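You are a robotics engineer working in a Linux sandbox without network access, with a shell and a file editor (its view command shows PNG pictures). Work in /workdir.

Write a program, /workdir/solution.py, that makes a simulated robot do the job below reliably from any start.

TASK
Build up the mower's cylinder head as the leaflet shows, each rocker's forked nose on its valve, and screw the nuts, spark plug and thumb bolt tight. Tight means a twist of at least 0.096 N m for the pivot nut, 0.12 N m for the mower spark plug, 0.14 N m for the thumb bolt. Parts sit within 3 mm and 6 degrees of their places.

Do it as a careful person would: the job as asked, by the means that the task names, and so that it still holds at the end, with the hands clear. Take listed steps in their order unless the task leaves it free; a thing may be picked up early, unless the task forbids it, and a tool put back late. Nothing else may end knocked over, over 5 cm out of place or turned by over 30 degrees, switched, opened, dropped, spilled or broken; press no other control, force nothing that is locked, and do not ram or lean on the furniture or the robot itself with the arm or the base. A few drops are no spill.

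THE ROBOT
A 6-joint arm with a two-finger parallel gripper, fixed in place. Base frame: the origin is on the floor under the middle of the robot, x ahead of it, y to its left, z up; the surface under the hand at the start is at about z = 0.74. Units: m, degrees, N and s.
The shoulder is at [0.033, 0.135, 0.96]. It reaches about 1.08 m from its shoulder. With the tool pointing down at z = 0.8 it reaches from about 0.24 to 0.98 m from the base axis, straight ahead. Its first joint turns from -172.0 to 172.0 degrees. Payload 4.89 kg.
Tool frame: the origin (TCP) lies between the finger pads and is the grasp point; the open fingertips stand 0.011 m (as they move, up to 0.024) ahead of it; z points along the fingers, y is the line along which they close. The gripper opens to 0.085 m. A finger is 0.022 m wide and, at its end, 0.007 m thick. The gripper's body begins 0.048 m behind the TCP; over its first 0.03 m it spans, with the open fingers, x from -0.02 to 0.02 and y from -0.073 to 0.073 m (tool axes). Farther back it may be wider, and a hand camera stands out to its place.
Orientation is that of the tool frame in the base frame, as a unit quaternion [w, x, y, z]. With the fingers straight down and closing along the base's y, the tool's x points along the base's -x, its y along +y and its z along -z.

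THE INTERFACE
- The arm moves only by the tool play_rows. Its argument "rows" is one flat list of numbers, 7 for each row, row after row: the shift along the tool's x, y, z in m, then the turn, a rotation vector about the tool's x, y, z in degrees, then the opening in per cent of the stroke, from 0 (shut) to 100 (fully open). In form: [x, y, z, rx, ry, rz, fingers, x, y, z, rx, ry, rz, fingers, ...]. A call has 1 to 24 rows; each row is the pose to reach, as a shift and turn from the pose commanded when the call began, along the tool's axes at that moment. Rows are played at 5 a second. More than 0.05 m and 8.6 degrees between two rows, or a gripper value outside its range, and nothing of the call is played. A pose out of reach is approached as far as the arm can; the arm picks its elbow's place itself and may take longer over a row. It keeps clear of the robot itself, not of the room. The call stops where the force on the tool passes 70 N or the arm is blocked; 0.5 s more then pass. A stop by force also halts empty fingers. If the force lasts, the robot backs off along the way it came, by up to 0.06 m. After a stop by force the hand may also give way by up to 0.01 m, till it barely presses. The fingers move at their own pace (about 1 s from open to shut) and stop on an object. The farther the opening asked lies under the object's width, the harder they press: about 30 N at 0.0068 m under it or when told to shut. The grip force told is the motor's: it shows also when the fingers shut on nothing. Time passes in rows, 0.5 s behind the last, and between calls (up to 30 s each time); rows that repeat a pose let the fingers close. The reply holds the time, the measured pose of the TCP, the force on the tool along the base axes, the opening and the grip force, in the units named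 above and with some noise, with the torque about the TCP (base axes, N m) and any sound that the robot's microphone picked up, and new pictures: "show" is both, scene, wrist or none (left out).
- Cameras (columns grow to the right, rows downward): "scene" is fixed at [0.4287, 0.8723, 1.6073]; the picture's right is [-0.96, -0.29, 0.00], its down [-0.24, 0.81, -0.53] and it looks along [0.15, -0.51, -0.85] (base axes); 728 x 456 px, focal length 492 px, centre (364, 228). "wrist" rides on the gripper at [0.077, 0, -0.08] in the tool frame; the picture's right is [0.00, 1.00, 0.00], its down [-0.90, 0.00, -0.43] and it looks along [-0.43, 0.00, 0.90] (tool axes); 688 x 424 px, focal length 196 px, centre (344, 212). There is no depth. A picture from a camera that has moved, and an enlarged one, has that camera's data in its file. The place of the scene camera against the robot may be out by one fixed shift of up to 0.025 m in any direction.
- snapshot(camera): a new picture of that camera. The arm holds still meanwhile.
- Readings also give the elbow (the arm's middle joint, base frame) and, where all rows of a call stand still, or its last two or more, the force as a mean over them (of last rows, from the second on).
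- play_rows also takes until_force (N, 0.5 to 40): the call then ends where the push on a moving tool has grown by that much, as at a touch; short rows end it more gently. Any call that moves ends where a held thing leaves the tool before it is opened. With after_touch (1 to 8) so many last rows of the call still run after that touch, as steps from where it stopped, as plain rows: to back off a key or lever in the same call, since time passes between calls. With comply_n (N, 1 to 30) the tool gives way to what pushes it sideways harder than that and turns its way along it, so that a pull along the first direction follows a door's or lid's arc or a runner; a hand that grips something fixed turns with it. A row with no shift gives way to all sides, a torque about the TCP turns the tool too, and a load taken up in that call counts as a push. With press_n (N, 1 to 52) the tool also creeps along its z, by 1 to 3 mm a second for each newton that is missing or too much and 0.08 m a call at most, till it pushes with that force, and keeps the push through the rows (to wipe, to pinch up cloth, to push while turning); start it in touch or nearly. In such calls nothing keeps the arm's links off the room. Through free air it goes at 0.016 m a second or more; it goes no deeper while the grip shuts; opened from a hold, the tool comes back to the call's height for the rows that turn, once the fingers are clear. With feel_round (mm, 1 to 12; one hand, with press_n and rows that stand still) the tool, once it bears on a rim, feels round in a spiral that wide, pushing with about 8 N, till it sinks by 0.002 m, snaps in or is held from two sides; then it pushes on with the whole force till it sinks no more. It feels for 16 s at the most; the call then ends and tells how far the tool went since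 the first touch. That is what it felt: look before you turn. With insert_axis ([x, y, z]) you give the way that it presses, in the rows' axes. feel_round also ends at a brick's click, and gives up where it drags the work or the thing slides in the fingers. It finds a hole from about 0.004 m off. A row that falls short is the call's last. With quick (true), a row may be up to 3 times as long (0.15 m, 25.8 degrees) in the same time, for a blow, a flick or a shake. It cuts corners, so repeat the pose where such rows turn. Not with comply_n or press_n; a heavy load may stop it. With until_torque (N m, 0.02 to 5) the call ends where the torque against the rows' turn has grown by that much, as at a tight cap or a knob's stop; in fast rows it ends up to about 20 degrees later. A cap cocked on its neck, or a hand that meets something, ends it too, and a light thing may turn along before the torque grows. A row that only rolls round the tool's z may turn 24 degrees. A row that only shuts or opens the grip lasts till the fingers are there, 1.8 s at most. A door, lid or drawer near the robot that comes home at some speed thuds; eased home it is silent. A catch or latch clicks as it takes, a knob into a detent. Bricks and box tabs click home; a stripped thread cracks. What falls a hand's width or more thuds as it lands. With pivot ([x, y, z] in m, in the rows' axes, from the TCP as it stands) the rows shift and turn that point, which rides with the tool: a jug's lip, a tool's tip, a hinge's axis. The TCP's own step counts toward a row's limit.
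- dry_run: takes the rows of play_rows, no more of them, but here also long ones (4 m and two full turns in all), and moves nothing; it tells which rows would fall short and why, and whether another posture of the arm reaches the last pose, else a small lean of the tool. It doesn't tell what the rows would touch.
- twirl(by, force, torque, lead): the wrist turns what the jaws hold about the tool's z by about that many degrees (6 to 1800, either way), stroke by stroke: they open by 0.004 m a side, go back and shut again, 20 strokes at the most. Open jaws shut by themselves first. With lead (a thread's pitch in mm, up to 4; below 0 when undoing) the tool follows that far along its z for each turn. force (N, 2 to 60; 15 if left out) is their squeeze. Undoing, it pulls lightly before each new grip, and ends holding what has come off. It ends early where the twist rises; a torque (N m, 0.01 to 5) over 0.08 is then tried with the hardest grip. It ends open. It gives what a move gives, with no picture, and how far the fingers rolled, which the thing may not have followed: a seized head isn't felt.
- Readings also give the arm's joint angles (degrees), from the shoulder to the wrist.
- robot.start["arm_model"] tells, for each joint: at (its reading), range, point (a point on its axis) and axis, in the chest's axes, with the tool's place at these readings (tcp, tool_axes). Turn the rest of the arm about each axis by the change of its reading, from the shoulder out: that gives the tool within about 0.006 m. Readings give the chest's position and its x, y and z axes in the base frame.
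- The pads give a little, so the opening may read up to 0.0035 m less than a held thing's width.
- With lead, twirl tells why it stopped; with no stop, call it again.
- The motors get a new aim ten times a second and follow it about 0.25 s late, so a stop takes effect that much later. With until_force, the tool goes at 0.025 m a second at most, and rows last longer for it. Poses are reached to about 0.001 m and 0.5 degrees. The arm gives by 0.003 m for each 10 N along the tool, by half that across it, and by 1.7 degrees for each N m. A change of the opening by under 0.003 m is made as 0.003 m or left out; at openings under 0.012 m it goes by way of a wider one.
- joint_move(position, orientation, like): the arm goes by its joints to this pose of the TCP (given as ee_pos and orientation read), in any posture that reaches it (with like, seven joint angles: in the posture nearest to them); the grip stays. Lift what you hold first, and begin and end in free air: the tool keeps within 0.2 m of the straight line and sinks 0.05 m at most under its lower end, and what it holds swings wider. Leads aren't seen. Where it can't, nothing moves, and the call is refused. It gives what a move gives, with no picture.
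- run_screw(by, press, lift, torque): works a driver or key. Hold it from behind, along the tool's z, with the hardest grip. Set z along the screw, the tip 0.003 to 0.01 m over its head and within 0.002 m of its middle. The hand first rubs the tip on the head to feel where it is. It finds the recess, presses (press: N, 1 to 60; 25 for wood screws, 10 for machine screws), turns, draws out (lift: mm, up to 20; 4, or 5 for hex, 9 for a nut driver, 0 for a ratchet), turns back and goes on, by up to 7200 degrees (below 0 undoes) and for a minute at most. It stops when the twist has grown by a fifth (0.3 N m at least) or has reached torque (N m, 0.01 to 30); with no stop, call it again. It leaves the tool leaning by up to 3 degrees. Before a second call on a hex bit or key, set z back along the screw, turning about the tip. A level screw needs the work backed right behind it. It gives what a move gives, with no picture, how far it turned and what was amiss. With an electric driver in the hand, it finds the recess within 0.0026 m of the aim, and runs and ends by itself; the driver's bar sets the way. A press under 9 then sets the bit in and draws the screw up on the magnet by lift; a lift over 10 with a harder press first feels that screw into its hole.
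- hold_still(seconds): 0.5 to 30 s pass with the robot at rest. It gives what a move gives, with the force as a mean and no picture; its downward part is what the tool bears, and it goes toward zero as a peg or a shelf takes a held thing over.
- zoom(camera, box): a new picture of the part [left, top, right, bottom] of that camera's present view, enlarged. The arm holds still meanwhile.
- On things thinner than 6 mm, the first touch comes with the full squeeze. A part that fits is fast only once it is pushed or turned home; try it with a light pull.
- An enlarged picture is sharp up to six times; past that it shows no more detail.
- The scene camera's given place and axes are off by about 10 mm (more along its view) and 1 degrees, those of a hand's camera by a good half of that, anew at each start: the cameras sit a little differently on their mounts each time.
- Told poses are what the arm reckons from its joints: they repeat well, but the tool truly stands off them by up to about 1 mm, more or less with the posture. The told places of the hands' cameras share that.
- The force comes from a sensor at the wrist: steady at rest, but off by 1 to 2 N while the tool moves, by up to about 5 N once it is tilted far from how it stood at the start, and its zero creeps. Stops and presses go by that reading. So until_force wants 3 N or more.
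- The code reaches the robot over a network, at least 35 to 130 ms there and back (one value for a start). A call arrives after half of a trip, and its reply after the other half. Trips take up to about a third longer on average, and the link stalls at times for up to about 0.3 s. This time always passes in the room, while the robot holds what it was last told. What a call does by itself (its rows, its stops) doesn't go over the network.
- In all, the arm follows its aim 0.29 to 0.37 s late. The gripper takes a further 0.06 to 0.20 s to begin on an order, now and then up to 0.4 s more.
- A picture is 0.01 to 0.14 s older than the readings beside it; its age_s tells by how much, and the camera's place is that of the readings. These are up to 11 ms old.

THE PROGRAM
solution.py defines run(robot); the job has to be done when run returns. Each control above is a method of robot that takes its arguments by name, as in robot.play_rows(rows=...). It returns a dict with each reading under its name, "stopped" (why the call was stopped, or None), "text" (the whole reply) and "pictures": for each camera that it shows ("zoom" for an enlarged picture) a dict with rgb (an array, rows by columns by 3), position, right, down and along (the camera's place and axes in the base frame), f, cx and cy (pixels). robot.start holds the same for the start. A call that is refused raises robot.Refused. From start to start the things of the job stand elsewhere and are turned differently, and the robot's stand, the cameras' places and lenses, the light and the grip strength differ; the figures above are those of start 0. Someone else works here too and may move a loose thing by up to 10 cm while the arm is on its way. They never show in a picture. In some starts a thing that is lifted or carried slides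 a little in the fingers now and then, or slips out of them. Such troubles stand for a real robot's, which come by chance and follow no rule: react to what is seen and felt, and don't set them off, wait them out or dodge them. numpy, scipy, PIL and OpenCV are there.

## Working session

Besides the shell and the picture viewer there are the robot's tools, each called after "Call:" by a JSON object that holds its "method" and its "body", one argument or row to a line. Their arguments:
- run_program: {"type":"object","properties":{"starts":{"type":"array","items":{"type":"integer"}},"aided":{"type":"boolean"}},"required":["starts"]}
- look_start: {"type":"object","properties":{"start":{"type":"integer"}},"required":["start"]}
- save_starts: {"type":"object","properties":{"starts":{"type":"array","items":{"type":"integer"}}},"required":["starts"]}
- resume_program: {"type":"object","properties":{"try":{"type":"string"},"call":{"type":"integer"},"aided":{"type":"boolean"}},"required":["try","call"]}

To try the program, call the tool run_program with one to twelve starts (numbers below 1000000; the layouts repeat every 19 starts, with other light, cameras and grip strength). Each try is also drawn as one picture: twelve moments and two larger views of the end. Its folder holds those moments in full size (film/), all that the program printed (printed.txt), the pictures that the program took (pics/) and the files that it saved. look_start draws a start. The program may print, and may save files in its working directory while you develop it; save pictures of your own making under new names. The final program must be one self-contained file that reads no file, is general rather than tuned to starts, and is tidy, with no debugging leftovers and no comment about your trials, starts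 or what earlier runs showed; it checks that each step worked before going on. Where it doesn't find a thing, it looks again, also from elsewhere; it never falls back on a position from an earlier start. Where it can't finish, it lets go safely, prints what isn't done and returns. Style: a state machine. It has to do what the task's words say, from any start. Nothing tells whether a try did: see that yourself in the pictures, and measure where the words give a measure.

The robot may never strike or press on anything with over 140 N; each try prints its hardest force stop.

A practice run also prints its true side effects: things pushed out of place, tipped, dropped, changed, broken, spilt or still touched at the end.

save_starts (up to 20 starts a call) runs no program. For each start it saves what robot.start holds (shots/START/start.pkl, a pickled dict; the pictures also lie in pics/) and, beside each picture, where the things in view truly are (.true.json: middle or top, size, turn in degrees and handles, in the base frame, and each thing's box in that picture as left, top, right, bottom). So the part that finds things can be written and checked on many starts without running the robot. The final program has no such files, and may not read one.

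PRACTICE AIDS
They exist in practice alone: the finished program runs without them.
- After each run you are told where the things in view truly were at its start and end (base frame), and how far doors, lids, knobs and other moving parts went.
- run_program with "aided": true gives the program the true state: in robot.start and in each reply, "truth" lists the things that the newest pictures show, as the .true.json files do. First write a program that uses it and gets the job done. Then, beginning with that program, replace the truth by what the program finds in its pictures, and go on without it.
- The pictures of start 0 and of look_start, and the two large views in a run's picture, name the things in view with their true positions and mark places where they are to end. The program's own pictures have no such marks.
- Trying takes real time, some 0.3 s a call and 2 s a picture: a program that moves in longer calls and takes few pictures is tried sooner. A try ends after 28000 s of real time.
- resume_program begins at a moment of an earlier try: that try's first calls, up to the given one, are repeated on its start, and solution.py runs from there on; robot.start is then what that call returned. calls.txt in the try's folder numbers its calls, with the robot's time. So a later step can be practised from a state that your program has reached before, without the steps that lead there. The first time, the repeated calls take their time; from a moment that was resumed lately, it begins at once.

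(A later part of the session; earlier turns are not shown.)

```bash
cd /workdir && cat src/i_job.py
```

```text
# ---------------------------------------------------------------- the job, as a state machine

SURE, LIKELY = 0.46, 0.36
TOUCH = 6.0
PATIENCE = 60


def least_score(kind):
    """The share of its edges that a part must show where it is expected; a bright, thin rod shows few."""
    return LIKELY - 0.1 * (kind is ROD)


def between_pads(T, grasp):
    """A part's pose in the tool frame, once the pads have centred it and set it square."""
    closing = T[:3, :3] @ grasp.tool[:3, 1]
    pinch = apply(T @ grasp.tool, (0, 0, fingertip(grasp.width) - 4))
    return at(*(pinch * (1, 0, 1))) @ tipping(closing, Y) @ at(*-pinch) @ T


def levelled(kind, score, T, views):
    """A fitted pose, made level where it nearly is; a round part also gets its x axis level."""
    if kind.is_round:
        T = T @ turn('z', heading(T[2, :2]) + 90 if angle(T[:3, 2], UP) % 180 > 10 else -heading(T[:3, 0]))
    axis = T[:3, 2] * np.sign(T[2, 2])
    if not kind.is_round and angle(axis, UP) < 7:
        middle = at(*apply(T, kind.shape.middle))
        flat = middle @ tipping(axis, UP) @ inverse(middle) @ T
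        flat_score, flat = fit(kind.shape, flat, views, (2, 2, 2, 0.002, 0.002, 3), 1.0)
        if flat_score > score - 0.04:
            return flat
    return T


class Job:
    """Each state is a method that returns the next one."""

    def __init__(self, robot):
        self.robot, self.cell = robot, Cell(robot)
        self.arm = self.cell.arm
        self.steps = list(STEPS)
        self.effort, self.surveys, self.false_leads = 0, 0, []
        self.bench_found = self.tight = self.was_moved = self.head_seen = self.rod_sighted = False
        self.part = self.plan = self.first_views = self.stations = self.height = None

    @property
    def kind(self):
        return self.steps[0][0]

    @property
    def seat(self):
        return self.cell.head.pose @ self.steps[0][1]

    def run(self):
        state = self.find_bench
        while state is not None:
            self.effort += 1
            state = state if self.effort < PATIENCE else self.finish
            try:
                state = state()
            except (Trouble, ValueError, self.robot.Refused) as trouble:
                print(f'{state.__name__}: {trouble}')
                note_trouble(trouble)
                state = None if state == self.finish else self.recover
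        for kind, _ in self.steps:
            print(f'not done: {kind.name}')

    # ---- the bench

    def board_guesses(self):
        """Rough poses of the board in the base frame: from the fixed camera, then from the hand's."""
        arm, picture = self.arm, self.robot.snapshot(camera='scene')['pictures']['scene']
        yield guess_board(View(picture, camera_pose(picture)))[1]
        start = arm.frame @ arm.aim
        for swing in (0, 40, -40, 80, -80):
            spot = apply(turn('z', swing), (*(480 * unit(start[:2, 3])), BOARD_HEIGHT + 440))
            self.cell.travel(inverse(arm.frame) @ placed(pointing(heading(spot), 10), spot))
            picture, pose = arm.picture()
            hand = (hand_shape(round(arm.width))[0], arm.frame @ arm.pose, 3)
            score, T = guess_board(View(picture, arm.frame @ pose, [hand]))
            if score > 1.4:
                yield T

    def seek_head(self, view, span):
        head = self.cell.head
        guesses = [head.pose @ turn('z', yaw) for yaw in np.linspace(-1, 1, 2 * int(span / 20) + 3) * span / 9]
        return search(HEAD, guesses, [view], span, (10, 10, 10, 1.5, 1.5, 3), 2)

    def find_bench(self):
        """Find the head, and learn from it how the hand's camera truly sits."""
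        cell, arm = self.cell, self.arm
        for guess in self.board_guesses():
            arm.shift_frame(inverse(arm.frame) @ guess)
            cell.board.pose, cell.head.pose = np.eye(4), HEAD_ON_BOARD
            score, T = self.seek_head(cell.look(apply(HEAD_ON_BOARD, (20, 0, 85)), 170, 400, without=cell.head), 70)
            if score > SURE:
                break
        else:
            raise Trouble('the cylinder head is not to be seen')
        cell.head.pose = placed(turn('z', heading(T[:3, 0])), (*T[:2, 3], 0))
        cell.board.pose = cell.head.pose @ inverse(HEAD_ON_BOARD)
        views, heads = [], []
        for liked in ((90, -10), (0, -20), (90, 40), (180, -20), (-90, 5)):
            view = cell.look(apply(cell.head.pose, (20, 0, 85)), 105, 225, without=cell.head, liked=pointing(*liked))
            score, T = self.seek_head(view, 28)
            if score > SURE:
                views.append(view)
                heads.append(T)
        miss, error, T = calibrate(views, heads, cell.head.pose) if len(views) > 3 else (np.inf, None, None)
        note('calibration', miss, len(views), error is not None and to_vector(error), view=views[-1], items=[(HEAD, heads[-1])])
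        if miss > 0.6:
            raise Trouble('the views of the head disagree')
        arm.camera_error, cell.head.pose = arm.camera_error @ error, T
        cell.board.pose = placed(turn('z', heading(T[:3, 0])), (*T[:2, 3], 0)) @ inverse(HEAD_ON_BOARD)
        cell.loose = [Thing(kind.shape, cell.board.pose @ T, kind, is_stored=True) for kind, T in STORED]
        self.bench_found = True
        return self.survey

    def bench_views(self, stagger):
        """Pictures that cover the bench, and the stations they were taken from."""
        cell, views, stations = self.cell, [], []
        for k, x in enumerate((-330, -110, 110, 330)):
            for y in (-90, 100)[::1 if k % 2 else -1]:
                point = apply(cell.board.pose, (x + stagger, y, 0))
                targets = point + np.array([(dx, dy, 8) for dx in (-90, -45, 0, 45, 90) for dy in (-45, 0, 45)])
                targets = targets[cell.head.distances(targets) > 0]
                views.append(cell.look(point, 170, 310, targets=targets, liked=pointing(90 + 2 * stagger, 15)))
                stations.append((self.arm.aim, point))
        return views, stations

    def survey(self):
        """Look the whole bench over for the parts that are still wanted: as at first, then from other places."""
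        cell = self.cell
        self.arm.grip(FULL_OPENING)
        cell.loose = [t for t in cell.loose if t.is_stored or t.kind is COVER]
        stagger, earlier = (0, 35, 0, -35)[self.surveys % 4], None
        self.surveys += 1
        if self.first_views and not stagger:
            views, earlier = [], self.first_views
            for T, point in self.stations:
                cell.travel(T)
                views.append(cell.view(point, 170))
        else:
            views, stations = self.bench_views(stagger)
            if not self.first_views:
                self.first_views, self.stations, self.surveys = views, stations, 0
        cell.board.pose = fit(BOARD, cell.board.pose, views, (3, 3, 0.02, 0.002, 0.002, 1), 4)[1]
        cell.loose = [t for t in cell.loose if t.is_stored]
        note('survey', view=views)
        survey = Survey([v.without(COVER.shape) for v in views], earlier, cell.board, cell.head)
        for kind in (COVER, GASKET, BOLT, ROCKER, PLUG, NUT, ROD):
            self.pick_out(kind, survey)
        return self.choose

    def pick_out(self, kind, survey):
        """Add the likeliest parts of a kind to the loose things."""
        cell, found = self.cell, []
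        wanted = sum(k is kind for k, _ in self.steps) - sum(t.kind is kind for t in cell.loose)
        for thorough in (False, True):
            if sum(entry[0] > 0.54 for entry in found) >= wanted or thorough and kind in (ROD, COVER, GASKET):
                break
            for score, T, views in survey.finds(kind, cell.loose, thorough):
                thing = Thing(kind.shape, T, kind)
                score -= 0.1 * sum(k is kind and norm(thing.middle - p) < 12 for k, p in self.false_leads)
                if score > LIKELY and cell.has_room(thing):
                    found.append((score - 0.1 * (len(views) == 1), thing, views))
                    found = [a for a in found if not any(b[0] > a[0] and norm(a[1].middle - b[1].middle) < 12 for b in found)]
                if sum(entry[0] > 0.66 for entry in found) >= wanted:
                    break
        for score, thing, views in sorted(found, key=lambda entry: -entry[0])[:wanted]:
            if kind is not ROD and (len(views) == 1 or angle(*[v.eye - thing.middle for v in views]) < 15):
                views = views + [cell.look(thing.middle, kind.shape.radius + 35, 260, views)]
                score, thing.pose = recognise(kind, apply(thing.pose, kind.anchor), views, 16)
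            note('surveyed', kind.name, score, thing.middle, angle(thing.pose[:3, 2], UP))
            cell.loose.append(thing)

    # ---- taking a part

    def choose(self):
        """Take the next step's part: the one of its kind that stands nearest to the head."""
        if not self.steps:
            return self.finish
        parts = [t for t in self.cell.loose if t.kind is self.kind]
        self.part = min(parts, key=lambda t: norm(t.middle - self.seat[:3, 3]), default=None)
        return self.locate if parts else self.check

    def close_views(self, thing, margin):
        """Two views of a thing from different sides."""
        cell, shape, views = self.cell, thing.shape, []
        targets = apply(thing.pose, shape.points[::1 + len(shape.points) // 40])
        if self.arm.opening < 60:
            self.arm.grip(FULL_OPENING)
        for _ in range(2):
            views.append(cell.look(thing.middle, shape.radius + margin, 150 + 1.2 * shape.radius, views, thing, targets))
        return views

    def make_out(self, part, views):
        """The score and the pose of a part that is near where it was last seen."""
        kind = part.kind
        if kind is ROD:
            return recognise_rod(part.pose, views)
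        if part.is_stored:
            best = fit(kind.shape, part.pose, views, (0.3, 0.3, 0.5, 0.5, 0.5, 3), 2.5)
            if best[0] > SURE + 0.1:
                return best
        best = search(kind.shape, [part.pose], views, 6, (2, 2, 2, 4, 4, 4))
        for span, thorough, enough in ((14, False, 1.0), (32, False, 0.5), (14, True, 0.5)):
            if best[0] < enough:
                other = recognise(kind, apply(part.pose, kind.anchor), views, span, thorough)
                best = other if other[0] > best[0] + 0.01 else best
        return best

    def locate(self):
        """Find the part's pose from near by."""
        part, kind = self.part, self.kind
        views = self.close_views(part, 16)
        score, T = self.make_out(part, views)
        note('located', kind.name, score, apply(T, kind.shape.middle), angle(T[:3, 2], UP), view=views, items=[(kind.shape, T)])
        is_placed = self.height_over_seat(T) is not None or part.is_stored and norm(apply(T, kind.shape.middle) - part.middle) < 8
        if score < (least_score(kind) if kind is ROD else SURE) or not (is_placed or self.cell.has_room(Thing(kind.shape, T), part)):
            self.cell.loose.remove(part)
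            self.false_leads.append((kind, part.middle))
            raise Trouble(f'the {kind.name} is not where it was')
        part.pose = levelled(kind, score, T, views)
        note_truth(self, kind, part.pose)
        if self.height_over_seat(part.pose) is not None:
            self.cell.loose.remove(part)
            return self.check
        self.plan = Planner(self.cell, part, self.seat).plan(self.was_moved)
        return self.pick

    def pick(self):
        """Come down over the part, close on it and lift it."""
        cell, arm, part, kind, grasp = self.cell, self.arm, self.part, self.kind, self.plan.grasp
        tool = self.plan.askew @ grasp.tool
        note('plan', self.plan.is_direct, 'opening', self.plan.opening, 'up in tool', (part.pose @ tool)[2, :3], 'penalty', grasp.penalty, 'askew', to_vector(self.plan.askew)[3:])
        cell.tried.append(part.pose @ tool)
        arm.grip(self.plan.opening)
        cell.travel(at(z=45) @ part.pose @ tool)
        view = cell.view(part.middle, kind.shape.radius + 6, part)
        if kind is ROD and part.pose[2, 2] > 0.98:
            score, T = standing_rod(part.pose, [view])
        else:
            score, T = fit(kind.shape, part.pose, [view], (0.1, 0.1, 0.02, 0.02, 0.02, 0.3) if kind is ROD else (0.7, 0.7, 0.1, 0.02, 0.02, 0.3), 1.5)
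        note('last look', score, to_vector(inverse(part.pose) @ T), view=view, items=[(kind.shape, T)])
        if score < least_score(kind):
            return self.locate
        part.pose, goal = T, T @ tool
        arm.line(at(z=min(30, kind.shape.high[2] / 4 + 14)) @ goal, until_force=TOUCH + 4)
        arm.settle(at(z=arm.aim[2, 3] - goal[2, 3]) @ goal)
        arm.line(at(z=goal[2, 3] - arm.aim[2, 3]) @ arm.aim, 4, until_force=TOUCH)
        short = arm.pose[2, 3] - goal[2, 3]
        if short > 2.5:
            raise Trouble(f'the fingers met something {short:.0f} mm too early')
        arm.grip(grasp.width - 9)
        note('gripped', arm.width, grasp.width, 'short', short)
        if abs(arm.width - grasp.width) > max(1.2, grasp.width / 6.5):
            raise Trouble(f'the fingers did not close on the {kind.name}')
        cell.loose.remove(part)
        held = inverse(arm.pose) @ part.pose @ self.plan.askew
        cell.held = Thing(kind.shape, between_pads(held, grasp), kind)
        start = arm.aim
        if not arm.line(at(z=12) @ start, 4, until_force=25) and self.is_holding():
            arm.line(start, 4, until_force=TOUCH)
            self.let_go()
            raise Trouble(f'the {kind.name} did not come up freely')
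        arm.line(at(z=45) @ start)
        self.head_seen = self.rod_sighted = False
        self.measure_hold()
        return self.insert if self.plan.is_direct else self.set_down

    def is_holding(self):
        self.arm.grip(self.arm.opening)
        return self.arm.width > self.arm.opening + 1.5 and self.arm.width > 2

    def measure_hold(self):
        """See how the part sits in the fingers; it can only have slid and turned along the pads."""
        arm, held = self.arm, self.cell.held
        if not self.is_holding():
            raise Trouble(f'the {held.kind.name} slipped out')
        views = [self.cell.view(apply(arm.pose, held.middle), 1.1 * held.shape.radius + 6).seen_from(arm.pose)]
        if held.kind is ROD:
            T = slid_rod(held.pose, views)
            note('hold', evidence(ROD_END, rod_ends(T)[0], views), T[:3, 3] - held.pose[:3, 3], view=views, items=[(held.shape, T)])
            held.pose = T
            note_truth(self, held.kind, arm.pose @ T)
            return
        score, T = fit(held.shape, held.pose, views, (0.3, 0.3, 0.3, 0.6, 0.7, 0.6), 1.0)
        pinch = at(z=fingertip(arm.width) - 4)
        slides = [pinch @ turn('y', pitch) @ inverse(pinch) @ held.pose for pitch in range(-40, 41, 4)]
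        slid_score, slid = search(held.shape, slides, views, 9, (2, 0.3, 2, 1.5, 4, 1.5), 5, (0.02, 1000, 0.002))
        note('hold', score, to_vector(T @ inverse(held.pose))[3:], apply(T, held.shape.middle) - held.middle, slid_score, to_vector(slid @ inverse(held.pose))[3:], apply(slid, held.shape.middle) - held.middle, view=views, items=[(held.shape, T)])
        if slid_score > score + 0.08:
            score, T = slid_score, slid
        if score < LIKELY:
            raise Trouble(f'the {held.kind.name} is not to be made out in the fingers')
        held.pose = T
        note_truth(self, held.kind, arm.pose @ T)

    def set_down(self):
        """Put the part on a free spot of the board, as near to upright as the hand can turn it."""
        cell, arm, held = self.cell, self.arm, self.cell.held
        part = Thing(held.shape, arm.pose @ held.pose, held.kind)
        goal = Planner(cell, part, self.seat).putting_down(inverse(held.pose), arm.width)
        cell.travel(at(z=40) @ goal)
        if not arm.line(at(z=10) @ goal, until_force=TOUCH + 4) and not self.is_holding():
            raise Trouble(f'the {held.kind.name} slipped out')
        arm.line(at(z=-2) @ goal, 3, until_force=TOUCH - 2)
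        part.pose = arm.pose @ held.pose
        note('set down', arm.pose[2, 3] - goal[2, 3], 'up in tool', goal[2, :3], 'up in part', part.pose[2, :3])
        self.let_go()
        cell.loose.append(part)
        self.part, self.was_moved = part, True
        return self.locate

    def let_go(self):
        arm = self.arm
        arm.grip(max(14.0, arm.width + RELEASE_GAP))
        self.cell.held = None
        arm.line(at(z=12) @ arm.aim, 6)
        self.rise(45)

    def rise(self, way):
        """Go up, as far as the arm reaches."""
        self.arm.line(self.cell.raised(self.arm.aim, self.cell.lowest(self.arm.aim) + way))

    # ---- putting it in

    def measure_head(self):
        """The head's pose as it shows from where the hand stands; None where too little of it does."""
        cell, held = self.cell, self.cell.held
        view = cell.view(apply(cell.head.pose, (20, 0, 90)), 95, cell.head)
        view.screens.append((held.shape, self.arm.pose @ held.pose, 0.8))
        score, T = fit(HEAD, cell.head.pose, [view], (1, 1, 0.3, 0.05, 0.05, 0.3), 2.5)
        note('head', score, to_vector(inverse(cell.head.pose) @ T), view=view, items=[(HEAD, T)])
        return T if score > SURE else None

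    def find_head(self):
        """Look at the head from higher up, in case it has been moved."""
        cell, head = self.cell, self.cell.head
        for distance, span in ((400, 110), (280, 12)):
            view = cell.look(apply(head.pose, (20, 0, 85)), 100 + span, distance, without=head)
            if cell.held is not None:
                view.screens.append((cell.held.shape, self.arm.pose @ cell.held.pose, 0.8))
            score, T = fit(HEAD, head.pose, [view], (1, 1, 0.3, 0.05, 0.05, 0.3), 2.5)
            if score < SURE:
                score, T = self.seek_head(view, span)
                if score < SURE:
                    raise Trouble('the cylinder head is not to be seen')
                T = placed(turn('z', heading(T[:3, 0])), (*T[:2, 3], head.pose[2, 3]))
                head.pose = fit(HEAD, T, [view], (3, 3, 0.01, 0.01, 0.01, 1), 4)[1]
            note('find head', score, head.pose[:3, 3], view=view, items=[(HEAD, head.pose)])
        self.head_seen = True
        return self.insert

    def sight_rod(self):
        """See against the bare board where the held rod points."""
        cell, arm, held = self.cell, self.arm, self.cell.held
        part, views = Thing(held.shape, arm.pose @ held.pose, ROD), []
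        offset = arm.aim[:3, 3] - apply(arm.aim, rod_ends(held.pose)[1][:3, 3])
        for spot in Planner(cell, part, self.seat).spots:
            goal = placed(arm.aim, spot + 25 * UP + offset)
            if len(views) < 3 and cell.clearance(goal, arm.opening, cell.obstacles(), held) >= FAR:
                cell.travel(goal)
                views.append(cell.view(apply(arm.pose, held.middle), 60).seen_from(arm.pose))
        if views:
            T = swung_rod(held.pose, views)
            note('sighted', to_vector(T @ inverse(held.pose))[3:], view=views, items=[(held.shape, T)])
            held.pose = T
        self.rod_sighted = True
        return self.insert

    def is_axial(self):
        """Whether the part is held so that the wrist can turn it about its own axis."""
        held = self.cell.held
        off_axis = norm(apply(held.pose, (0, 0, held.kind.thread.grip))[:2])
        return self.plan.grasp.is_axial and abs(held.pose[2, 2]) > np.cos(np.radians(5)) and off_axis < 2

    def seating_pose(self, seat, S):
        """The pose of the tool that puts the held part on a seat."""
        held = self.cell.held
        T = seat @ S @ inverse(held.pose)
        if held.kind.thread and self.is_axial():
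            end = apply(held.pose @ inverse(S), (0, 0, held.shape.low[2]))
            R = placed(tipping(T[:3, 2], -UP) @ T, 0)
            return placed(R, apply(T, end) - apply(R, end))
        return T

    def insert(self):
        """Hold the part over its seat, line it up by sight and lower it until it rests."""
        cell, arm, kind = self.cell, self.arm, self.kind
        ride = kind.thread.ride if kind.thread else 0.0
        part = Thing(kind.shape, arm.pose @ cell.held.pose, kind)
        _, S = Planner(cell, part, self.seat).seating(inverse(cell.held.pose), arm.width)
        if S is None or kind is NUT and not self.is_axial():
            return self.set_down
        hover = kind.entry + 6
        cell.travel(at(z=max(hover, STUD_TOP_Z + 12 - self.steps[0][1][2, 3] - kind.shape.low[2])) @ self.seating_pose(self.seat, S))
        for offset in ((0, 0), (0, 0), (1, 0), (-1, 0), (0, 0.7), (0, -0.7), (2, 0), (-2, 0)):
            self.measure_hold()
            head = self.measure_head()
            if head is None and not self.head_seen:
                return self.find_head
            seat = (cell.head.pose if head is None else head) @ self.steps[0][1]
            if kind is NUT and not self.is_axial():
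                return self.set_down
            goal = self.seating_pose(seat, S)
            goal = at(*(turn('z', heading(goal[:3, 1]) - 90)[:2, :2] @ offset * kind.play)) @ goal
            arm.line(at(z=hover) @ goal, until_force=TOUCH + 4)
            arm.settle(at(z=hover) @ goal)
            arm.line(at(z=ride - hover - 3) @ arm.aim, 3, until_force=TOUCH)
            note('lowered', arm.pose[2, 3] - goal[2, 3], 'ride', ride, arm.pose[:2, 3] - goal[:2, 3], arm.force)
            self.measure_hold()
            e = inverse(seat) @ arm.pose @ cell.held.pose @ inverse(S)
            height = e[2, 3]
            note('  now at', e[:3, 3], angle(e[:3, 2], UP))
            if height < kind.caught and angle(e[:3, 2], UP) < (3 if kind in (GASKET, COVER) else 7):
                break
            arm.line(at(z=hover + goal[2, 3] - arm.aim[2, 3]) @ arm.aim, 10)
            if kind is ROD and not self.rod_sighted:
                return self.sight_rod
        else:
            raise Trouble(f'the {kind.name} does not go in')
        self.height, self.tight = min(height, ride + 1), False
        if kind.thread and self.is_axial():
            return self.screw
        self.let_go()
        return self.check

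    def screw(self):
        """Turn the part down its thread until the twist is reached."""
        cell, arm, kind = self.cell, self.arm, self.kind
        thread, width = kind.thread, kind.pinches[0].width

        def gripping(yaw):
            return placed(pointing(yaw), self.seat[:3, 3] + (self.height + thread.grip + fingertip(width)) * UP)

        if cell.held is None:
            arm.grip(width + 14)
            yaws = [yaw for yaw in range(0, 360, 15) if arm.joints(at(z=45) @ gripping(yaw)) is not None]
            if not yaws:
                raise Trouble(f'the {kind.name} is out of reach')
            goal = gripping(min(yaws, key=lambda yaw: abs(arm.joints(at(z=45) @ gripping(yaw))[5])))
            cell.travel(at(z=45) @ goal)
            arm.settle(at(z=20) @ goal)
            arm.line(at(z=-20) @ arm.aim, 4, until_force=TOUCH)
            if arm.pose[2, 3] - goal[2, 3] > 2.5:
                raise Trouble(f'the fingers met something over the {kind.name}')
        cell.held = None
        for _ in range(4):
            self.tight, turned = arm.twirl(thread)
            if self.tight:
                break
            self.height = max(0.0, self.height - thread.lead * turned / 360)
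            arm.settle(gripping(heading(-arm.pose[:3, 0])))
        arm.grip(width + 12)
        arm.line(at(z=12) @ arm.aim, 6)
        self.rise(45)
        return self.check

    def height_over_seat(self, T):
        """How high a part stands on the present step's seat; None where it is not on it."""
        kind = self.kind
        for S in kind.turns:
            e = inverse(self.seat) @ T @ inverse(S)
            is_turned = len(kind.turns) < 10 and abs(heading(e[:3, 0])) > 4
            is_upright = angle(e[:3, 2], UP) < (2 if kind in (GASKET, COVER) else 6)
            highest = kind.thread.ride + 3 if kind.thread else 1.6
            if is_upright and not is_turned and norm(e[:2, 3]) < 2.2 and -2.5 < e[2, 3] < highest:
                return e[2, 3]
        return None

    def check(self):
        """See from two sides that the part sits where it should."""
        cell, kind = self.cell, self.kind
        part = Thing(kind.shape, self.seat, kind)
        views = self.close_views(part, 14)
        head = fit(HEAD, cell.head.pose, [v.without(HEAD) for v in views], (1, 1, 0.5, 0.05, 0.05, 0.3), 2.0)[1]
        expected = head @ self.steps[0][1]
        if kind.thread:
            guesses = [at(z=z) @ expected @ S for z in np.arange(0, 10, 2.25) for S in spins(7.5, 60)]
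            score, T = search(kind.shape, guesses, views, 2, (1, 1, 1.5, 1, 1, 5))
        elif kind is ROD:
            score, T = standing_rod(expected, views)
        else:
            score, T = fit(kind.shape, expected, views, (1, 1, 1, 1.5, 1.5, 3), 2.5)
        height = self.height_over_seat(cell.head.pose @ inverse(head) @ T) if score > least_score(kind) else None
        note_truth(self, kind, T)
        note('check', kind.name, score, to_vector(inverse(head @ self.steps[0][1]) @ T), height, view=views, items=[(kind.shape, T)])
        if height is None and self.part is None and score < SURE:
            return self.survey
        if height is None:
            part.pose = T if score > LIKELY else part.pose
            cell.loose.append(part)
            self.part = part
            return self.locate
        if kind.thread and not (self.tight and height < 1.6):
            self.height = height
            self.effort += 6
            return self.screw
        print(f'done: {kind.name}')
        cell.seated.append(self.steps.pop(0))
        self.effort, self.surveys, self.tight, self.was_moved, self.false_leads, cell.tried = 0, 0, False, False, [], []
        return self.choose

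    # ---- when something has gone wrong, and at the end

    def recover(self):
        """Get clear, then put down what is held or look the bench over again."""
        cell = self.cell
        if not self.bench_found:
            return self.find_bench
        if cell.held is not None and self.is_holding():
            self.rise(max(10, STUD_TOP_Z + 15 - cell.lowest(self.arm.aim)) if norm(self.arm.aim[:2, 3] - self.seat[:2, 3]) < 90 else 10)
            return self.set_down
        self.let_go()
        return self.survey

    def finish(self):
        """Leave the hand empty and clear of the work."""
        cell, arm = self.cell, self.arm
        if cell.held is not None and self.is_holding():
            try:
                self.recover()()
            except Trouble:
                arm.line(at(z=-cell.lowest(arm.aim) + TABLE_Z) @ arm.aim, 4, until_force=TOUCH)
        if arm.opening < 60:
            self.let_go()
        arm.line(cell.raised(arm.aim, 260))
        return None


def run(robot):
    Job(robot).run()
```

```bash
cd /workdir && cat src/a_geom.py src/b_kin.py src/c_vision.py
```

```text
import collections
import copy
import functools
import itertools

import cv2
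import numpy as np
from scipy.optimize import least_squares
from scipy.spatial import ConvexHull
from scipy.spatial.transform import Rotation


# ---------------------------------------------------------------- poses (4 x 4, mm, degrees)

def at(x=0.0, y=0.0, z=0.0):
    T = np.eye(4)
    T[:3, 3] = x, y, z
    return T


def turn(axis, degrees):
    i, j = {'x': (1, 2), 'y': (2, 0), 'z': (0, 1)}[axis]
    c, s = np.cos(np.radians(degrees)), np.sin(np.radians(degrees))
    T = np.eye(4)
    T[i, i], T[i, j], T[j, i], T[j, j] = c, -s, s, c
    return T


def from_vector(v):
    """The pose with shift v[:3] and rotation vector v[3:]."""
    T = at(*v[:3])
    T[:3, :3] = Rotation.from_rotvec(v[3:], degrees=True).as_matrix()
    return T


def to_vector(T):
    return np.r_[T[:3, 3], Rotation.from_matrix(T[:3, :3]).as_rotvec(degrees=True)]


def inverse(T):
    out = np.eye(4)
    out[:3, :3] = T[:3, :3].T
    out[:3, 3] = -T[:3, :3].T @ T[:3, 3]
    return out


def apply(T, points):
    return np.asarray(points, float) @ T[:3, :3].T + T[:3, 3]


def norm(v):
    return np.linalg.norm(v, axis=-1)


def unit(v):
    return v / (norm(v)[..., None] + 1e-12)


def angle(a, b):
    return np.degrees(np.arccos(np.clip(np.dot(unit(np.asarray(a, float)), unit(np.asarray(b, float))), -1, 1)))


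def wrap(degrees, period=360.0):
    return (degrees + period / 2) % period - period / 2


def heading(v):
    return np.degrees(np.arctan2(v[1], v[0]))


def placed(T, point):
    """T with its origin moved to point."""
    out = T.copy()
    out[:3, 3] = point
    return out


def tipping(a, b, across=None):
    """The least turn that takes direction a to direction b; between opposites it is about across."""
    axis = np.cross(a, b)
    if norm(axis) < 1e-9:
        axis = np.cross(a, np.roll(a, 1) + 0.1) if across is None else across
    return from_vector(np.r_[0, 0, 0, unit(axis) * angle(a, b)])


UP = np.array([0.0, 0.0, 1.0])
DOWNWARD = turn('y', 180)


# ---------------------------------------------------------------- solids made of convex pieces

class Piece:
    """A convex body.  The side edges of a round one show only as its outline."""

    def __init__(self, corners, is_round=False, drawn=True):
        self.corners = np.asarray(corners, float)
        self.is_round, self.drawn = is_round, drawn
        self.hull = ConvexHull(self.corners)
        _, first = np.unique(np.round(self.hull.equations, 4) + 0.0, axis=0, return_index=True)
        self.planes = self.hull.equations[first]

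    def moved(self, T):
        return Piece(apply(T, self.corners), self.is_round, self.drawn)

    def edges(self):
        hull = self.hull
        for i, (triangle, neighbours) in enumerate(zip(hull.simplices, hull.neighbors)):
            for k, j in enumerate(neighbours):
                n1, n2 = hull.equations[i, :3], hull.equations[j, :3]
                if i < j and n1 @ n2 < 0.9995:
                    a, b = self.corners[np.delete(triangle, k)]
                    yield a, b, n1, n2, self.is_round and n1 @ n2 > 0.9


def ring(radius, sides=24, x=0.0, y=0.0, phase=0.0):
    t = np.radians(phase + np.arange(sides) * 360 / sides)
    return np.c_[x + radius * np.cos(t), y + radius * np.sin(t)]


def prism(outline, z0, z1, **kind):
    return Piece([(x, y, z) for x, y in outline for z in (z0, z1)], **kind)


def box(x0, x1, y0, y1, z0, z1, **kind):
    return prism([(x0, y0), (x1, y0), (x1, y1), (x0, y1)], z0, z1, **kind)


def lathed(*profile, x=0.0, y=0.0, **kind):
    """A round body, from its radius at each of some heights."""
    sides = 24 if max(profile)[0] > 4.5 else 16
    return Piece([(*p, z) for radius, z in profile for p in ring(radius, sides, x, y)], is_round=True, **kind)


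def cylinder(radius, z0, z1, x=0.0, y=0.0, **kind):
    return lathed((radius, z0), (radius, z1), x=x, y=y, **kind)


def hole(radius, z, x=0.0, y=0.0, facing=1):
    """The rim of a hole in a level face, as a mark."""
    return [(*p, z) for p in ring(radius, 20, x, y)], (0, 0, facing)


class Shape:
    """Convex pieces and flat marks, with sample points along every edge that can show."""

    def __init__(self, pieces, marks=(), spacing=2.0):
        self.pieces = pieces
        self.planes = np.vstack([p.planes for p in pieces])
        self.first_plane = np.cumsum([0] + [len(p.planes) for p in pieces[:-1]])
        self.corners = np.vstack([p.corners for p in pieces])
        self.low, self.high = self.corners.min(0), self.corners.max(0)
        self.middle, self.radius = (self.low + self.high) / 2, norm(self.high - self.low) / 2
        if spacing:
            self.sample_edges(marks, spacing)

    def sample_edges(self, marks, spacing):
        edges = [e for p in self.pieces if p.drawn for e in p.edges()]
        for outline, normal in marks:
            outline, normal = np.array(outline, float), np.array(normal, float)
            edges += [(a, b, normal, normal, False) for a, b in zip(outline, np.roll(outline, 1, 0))]
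        rows = []
        for a, b, n1, n2, smooth in edges:
            length = norm(b - a)
            n = int(np.clip(round(length / spacing), 1, 30))
            rows += [np.r_[a + (b - a) * (k + 0.5) / n, (b - a) / length, n1, n2, smooth] for k in range(n)]
        rows = np.array(rows)
        p, n1, n2 = rows[:, :3], rows[:, 6:9], rows[:, 9:12]
        across = 0.15 * unit(n1 - n2)
        seam = np.minimum(self.distance(p + across), self.distance(p - across)) < -0.02
        concave = self.distance(p + 0.15 * (n1 + n2)) < -0.02
        rows = rows[(~seam | concave) & (self.distance(p) > -0.05)]
        self.points, self.tangents = rows[:, :3], rows[:, 3:6]
        self.normals, self.smooth = (rows[:, 6:9], rows[:, 9:12]), rows[:, 12] > 0

    def distance(self, points):
        """A lower bound of the distance from each point to the solid; below zero inside."""
        height = points @ self.planes[:, :3].T + self.planes[:, 3]
        return np.maximum.reduceat(height, self.first_plane, axis=1).min(1)

    def hides(self, points, eye, grown=0.0):
        """Whether the solid, grown by a margin, lies between each point and the eye."""
        way = eye - points
        near = norm(np.cross(self.middle - eye, unit(way))) < self.radius + 2 * abs(grown)
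        start = points[near] + 0.4 * unit(way[near])
        height = (start @ self.planes[:, :3].T + self.planes[:, 3] - grown).astype(np.float32)
        rate = (way[near] @ self.planes[:, :3].T).astype(np.float32)
        rate[rate == 0] = 1e-9
        t = -height / rate
        enter = np.maximum.reduceat(np.where(rate < 0, t, 0), self.first_plane, axis=1)
        leave = np.minimum.reduceat(np.where(rate > 0, t, 1), self.first_plane, axis=1)
        near[near] = (np.maximum(enter, 0) < np.minimum(leave, 1)).any(1)
        return near

    def showing(self, eye):
        """Indices of the edge samples that show from eye."""
        way = eye - self.points
        front1, front2 = [(way * n).sum(1) > 0 for n in self.normals]
        index = np.flatnonzero(np.where(self.smooth, front1 != front2, front1 | front2))
        return index[~self.hides(self.points[index], eye, -0.03)]


# ---------------------------------------------------------------- the arm's kinematics

class Kinematics:
    """Closed-form kinematics for the posture that the arm starts in (base frame)."""

    def __init__(self, start):
        model, used = start['arm_model'], [0, 1, 3, 4, 5, 6]
        points = 1000 * (np.array(model['point'])[used] + start['chest position'])
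        tcp = 1000 * (np.array(model['tcp']) + start['chest position'])
        axes = np.array(model['axis'])[used]
        side = axes[1]
        flat = points - np.outer((points - points[0]) @ side, side)
        self.limits = np.array(model['range'])[used]
        self.origin = np.r_[points[0, :2], points[1, 2]]
        self.upper, self.fore = norm(flat[2] - flat[1]), norm(flat[3] - flat[2])
        self.offset = (points[4] - points[0]) @ side
        self.wrist = abs((points[5] - points[4]) @ axes[4])
        self.hand = (tcp - points[4]) @ axes[5]

    def frames(self, q):
        """The frames at the elbow, at the two wrist joints and at the TCP."""
        shoulder = at(*self.origin) @ turn('z', q[0]) @ turn('y', q[1])
        elbow = shoulder @ at(z=self.upper) @ turn('y', q[2])
        wrist1 = elbow @ at(z=self.fore) @ turn('y', -q[3])
        wrist2 = wrist1 @ at(self.wrist, self.offset) @ turn('x', 90 - q[4]) @ DOWNWARD
        return elbow, wrist1, wrist2, wrist2 @ turn('z', q[5]) @ at(z=self.hand)

    def joints(self, T, margin=3.0):
        """The joint angles for a tool pose, or None where it is out of reach."""
        z = T[:3, 2]
        w = T[:3, 3] - self.hand * z - self.origin
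        if norm(w[:2]) < self.offset + 60:
            return None
        q1 = np.radians(heading(w)) - np.arcsin(self.offset / norm(w[:2]))
        ahead, side = np.array([np.cos(q1), np.sin(q1), 0]), np.array([-np.sin(q1), np.cos(q1), 0])
        link = unit(np.cross(z, side))
        v = w - self.wrist * link
        r, h = v @ ahead, v[2]
        bend = (r * r + h * h - self.upper ** 2 - self.fore ** 2) / (2 * self.upper * self.fore)
        if abs(bend) > 1 or abs(z @ side) > 0.96:
            return None
        q3 = np.arccos(bend)
        q2 = np.arctan2(r, h) - np.arctan2(self.fore * np.sin(q3), self.upper + self.fore * bend)
        q4 = q2 + q3 - np.arctan2(-link[2], link @ ahead)
        q6 = np.arctan2(T[:3, 1] @ link, -T[:3, 0] @ link)
        q = np.degrees([q1, q2, q3, q4, np.arccos(z @ side), q6])
        room = margin * np.array([1, 1, 3, 1, 1, 1])
        return q if np.all(q > self.limits[:, 0] + room) and np.all(q < self.limits[:, 1] - room) else None


# ---------------------------------------------------------------- pictures and edge fitting

def camera_pose(picture):
    T = at(*(1000 * np.array(picture['position'])))
    T[:3, :3] = Rotation.from_matrix(np.array([picture[k] for k in ('right', 'down', 'along')]).T).as_matrix()
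    return T


def gradients(rgb):
    """The softened picture, its gradient tensor with its brightness, and the level of its grain."""
    soft = cv2.GaussianBlur(rgb, (0, 0), 0.9)
    gx, gy = [cv2.Sobel(soft, cv2.CV_32F, *order) / 8 for order in ((1, 0), (0, 1))]
    tensor = np.dstack([(gx * gx).mean(2), (gx * gy).mean(2), (gy * gy).mean(2)])
    grain = float(np.sqrt(np.percentile(tensor[::3, ::3, 0] + tensor[::3, ::3, 2], 40)))
    return soft, np.dstack([cv2.GaussianBlur(tensor, (0, 0), 0.6), soft.mean(2)]), grain


class View:
    """A picture, its camera's pose in the working frame, and the solids that hide parts of it."""

    def __init__(self, picture, pose, screens=()):
        self.rgb, self.pose, self.screens = np.asarray(picture['rgb']), pose, list(screens)
        self.f, self.centre = picture['f'], np.array([picture['cx'], picture['cy']]) - 0.5
        self.size = np.array(self.rgb.shape[1::-1])
        self.soft, self.slopes, self.grain = gradients(self.rgb.astype(np.float32))

    @property
    def eye(self):
        return self.pose[:3, 3]

    def without(self, shape):
        """The same view with one solid no longer hiding anything."""
        view = copy.copy(self)
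        view.screens = [screen for screen in self.screens if screen[0] is not shape]
        return view

    def seen_from(self, T):
        """The same view with T as the origin of its frame."""
        view = copy.copy(self)
        view.pose = inverse(T) @ self.pose
        view.screens = [(shape, inverse(T) @ pose, margin) for shape, pose, margin in self.screens]
        return view

    def project(self, points):
        p = apply(inverse(self.pose), points)
        return self.f * p[..., :2] / np.maximum(p[..., 2:], 1.0) + self.centre

    def ray(self, pixel):
        return unit(self.pose[:3, :3] @ np.r_[(pixel - self.centre) / self.f, 1])

    def within(self, pixels, border=3):
        return np.all((pixels > border) & (pixels < self.size - 1 - border), axis=-1)

    def sample(self, image, pixels):
        pixels = np.asarray(pixels, np.float32)
        grid = pixels if pixels.ndim == 3 else pixels[None]
        values = cv2.remap(image, grid[..., 0], grid[..., 1], cv2.INTER_LINEAR, borderMode=cv2.BORDER_REPLICATE)
        return values if pixels.ndim == 3 else values[0]

    def unhidden(self, points):
        clear = self.within(self.project(points))
        for shape, T, margin in self.screens:
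            if clear.any():
                local = inverse(T)
                clear[clear] = ~shape.hides(apply(local, points[clear]), apply(local, self.eye), margin)
        return clear

    def showing(self, shape, T):
        index = shape.showing(apply(inverse(T), self.eye))
        return index[self.unhidden(apply(T, shape.points[index]))]

    def nearest_edges(self, pixels, normals, spread):
        """For each pixel, the offset along its normal to the likeliest edge, and the trust in it."""
        steps = np.arange(-np.ceil(2.2 * spread) - 1, np.ceil(2.2 * spread) + 2)
        s = self.sample(self.slopes, pixels[:, None] + steps[:, None] * normals[:, None])
        nx, ny = normals[:, :1], normals[:, 1:]
        energy = np.sqrt(np.maximum((s[..., 0] - s[..., 2]) * (nx * nx - ny * ny) + 4 * s[..., 1] * nx * ny, 0))
        before, here, after = energy[:, :-2], energy[:, 1:-1], energy[:, 2:]
        offset = steps[1:-1] + 0.5 * (before - after) / np.minimum(before - 2 * here + after, -1e-6)
        faint = 2.0 * self.grain + 0.012 * s[:, 1:-1, 3] + 0.2
        trust = here ** 2 / (here ** 2 + faint ** 2) * ((here >= before) & (here > after))
        trust *= np.exp(-0.5 * np.minimum((offset / spread) ** 2, 50))
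        best = np.arange(len(pixels)), trust.argmax(1)
        return np.clip(offset[best], steps[0], steps[-1]), trust[best]


def edge_equations(shape, T, view, index, reach):
    """Offsets to the picture's edges, with their slopes against the solid's pose."""
    world = apply(T, shape.points[index])
    to_camera = inverse(view.pose)
    p, t = apply(to_camera, world), shape.tangents[index] @ (to_camera @ T)[:3, :3].T
    flat = p[:, :2] / p[:, 2:]
    along = t[:, :2] - flat * t[:, 2:]
    normals = unit(np.c_[-along[:, 1], along[:, 0]])
    spread = max(1.2, reach * view.f / np.median(p[:, 2]))
    offset, trust = view.nearest_edges(view.f * flat + view.centre, normals, spread)
    slope = view.f / p[:, 2:] * np.c_[normals, -(normals * flat).sum(1)] @ to_camera[:3, :3]
    slope = np.c_[slope, np.radians(np.cross(world - apply(T, shape.middle), slope))]
    return offset, trust, np.minimum(norm(along) * 1.5, 1), slope, np.full(len(index), spread)


def evidence(shape, T, views):
    """The share of a solid's edges that the pictures show just where they belong."""
    found, total = 0.0, 3.0
    for v in views:
        index = v.showing(shape, T)
        if len(index) > 3:
            _, trust, weight, _, _ = edge_equations(shape, T, v, index, 0.0)
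            found, total = found + trust @ weight, total + weight.sum()
    return found / total


def fit(shape, guess, views, leeway, reach=2.0):
    """Move a solid until its edges lie on the pictures' edges.

    leeway is the expected error of the guess (3 shifts, 3 turns), reach the distance in mm at
    which edges are first sought.  Returns the share of the edges that was found, and the pose.
    """
    stiffness, pivot = 1 / np.array(leeway, float) ** 2, at(*apply(guess, shape.middle))
    x, T, score = np.zeros(6), guess, 0.0
    for k, now in enumerate([reach * 0.62 ** k for k in range(20) if reach * 0.62 ** k > 0.13] + [0.0] * 3):
        if k % 3 == 0:
            seen = [(v, v.showing(shape, T)) for v in views]
        parts = [edge_equations(shape, T, v, index, now) for v, index in seen if len(index) > 8]
        if not parts:
            return 0.0, guess
        offset, trust, weight, slope, spread = map(np.concatenate, zip(*parts))
        score, step = float(trust @ weight / (weight.sum() + 3)), np.zeros(6)
        for _ in range(3):
            w = trust * weight / (spread ** 2 + 4 * (offset - slope @ step) ** 2)
            step = np.linalg.solve(slope.T * w @ slope + np.diag(stiffness), slope.T @ (w * offset) - stiffness * x)
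        x += step
        T = pivot @ from_vector(x) @ inverse(pivot) @ guess
    return score, T


class EdgeField:
    """A coarse map of the edge directions about a point, to try many poses of a solid against."""

    def __init__(self, view, shape, point, cell, span):
        self.view, self.shape = view, shape
        per_mm = view.f / max(apply(inverse(view.pose), point)[2], 20)
        self.scale = min(1.0, 1 / (cell * per_mm))
        small = cv2.resize(view.rgb.astype(np.float32), None, fx=self.scale, fy=self.scale, interpolation=cv2.INTER_AREA)
        _, slopes, grain = gradients(small)
        xx, xy, yy, light = np.moveaxis(slopes, -1, 0)
        doubled = xx - yy + 2j * xy
        steps = int(np.ceil(span * per_mm * self.scale))
        self.border = 2 * steps + 2
        self.field = np.pad(doubled / (abs(doubled) + (grain + 0.03 * light + 0.5) ** 2), self.border)
        self.shifts = np.array(list(itertools.product(range(-steps, steps + 1), repeat=2)))
        self.shifts = self.shifts[norm(self.shifts) <= steps + 0.5]
        self.margin = steps + 1

    def match(self, T, screened):
        """How well the solid matches when shifted at best, and the ray through its middle then."""
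        view, shape = self.view, self.shape
        index = view.showing(shape, T) if screened else []
        if len(index) < 20:
            index = shape.showing(apply(inverse(T), view.eye))
        index = index[::1 + len(index) // 300]
        pixels = view.project(apply(T, shape.points[index]))
        along = (view.project(apply(T, shape.points[index] + shape.tangents[index])) - pixels) @ (1, 1j)
        cells = np.round((pixels + 0.5) * self.scale - 0.5).astype(int) + self.border
        cells = np.clip(cells, self.margin, np.array(self.field.shape[::-1]) - 1 - self.margin)
        stride = (1, self.field.shape[1])
        weights = abs(along) / (abs(along).max() + 1e-9)
        values = self.field.ravel()[(self.shifts @ stride)[:, None] + cells @ stride]
        scores = (values @ (-weights * np.exp(-2j * np.angle(along))).astype(np.complex64)).real / weights.sum() ** 0.8
        best = scores.argmax()
        return scores[best], view.ray(view.project(apply(T, shape.middle)) + self.shifts[best] / self.scale)


def search(shape, guesses, views, span, leeway, tries=5, hold=(0.001, 0.001, 0.02)):
    """The best of many rough poses, each shifted by up to span and the likeliest fitted.

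    hold tells how strongly the shift is held back along each axis.
    """
    cell = min(max(shape.radius / 30, 0.55), shape.radius / 25, 2.0)
    fields = [EdgeField(v, shape, apply(guesses[0], shape.middle), cell, span) for v in views]
    ranked, hold = [], np.diag(hold)
    for T in guesses:
        scores, rays = zip(*[field.match(T, span < 12 and len(guesses) < 25) for field in fields])
        across = [np.eye(3) - np.outer(ray, ray) for ray in rays]
        middle = apply(T, shape.middle)
        moved = np.linalg.solve(sum(across) + hold, sum(A @ v.eye for A, v in zip(across, views)) + hold @ middle)
        miss = max(norm(A @ (moved - v.eye)) for A, v in zip(across, views))
        ranked.append((sum(scores) * (1 - 0.05 * max(0, miss / cell - 1.5)), at(*(moved - middle)) @ T))
    ranked.sort(key=lambda entry: -entry[0])
    return max((fit(shape, T, views, leeway, min(2.2 * cell, span)) for _, T in ranked[:tries]), key=lambda result: result[0])


def calibrate(views, heads, expected):
    """The error of the camera's mount and the head's pose that agree best with the head as each view saw it."""
    points = HEAD.points[::25]
    seen = [v.project(apply(T, points)) for v, T in zip(views, heads)]

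    def misses(x):
        H, out = expected @ from_vector(x[6:]), [x * (0.1, 0.1, 0.1, 1, 1, 1, 0.01, 0.01, 2, 10, 10, 0.1)]
        for v, pixels in zip(views, seen):
            p = apply(inverse(v.pose @ from_vector(x[:6])) @ H, points)
            out.append((p[:, :2] - (pixels - v.centre) / v.f * p[:, 2:]).ravel())
        return np.concatenate(out)

    result = least_squares(misses, np.zeros(12))
    return np.sqrt(np.mean(result.fun[12:] ** 2)), from_vector(result.x[:6]), expected @ from_vector(result.x[6:])
```

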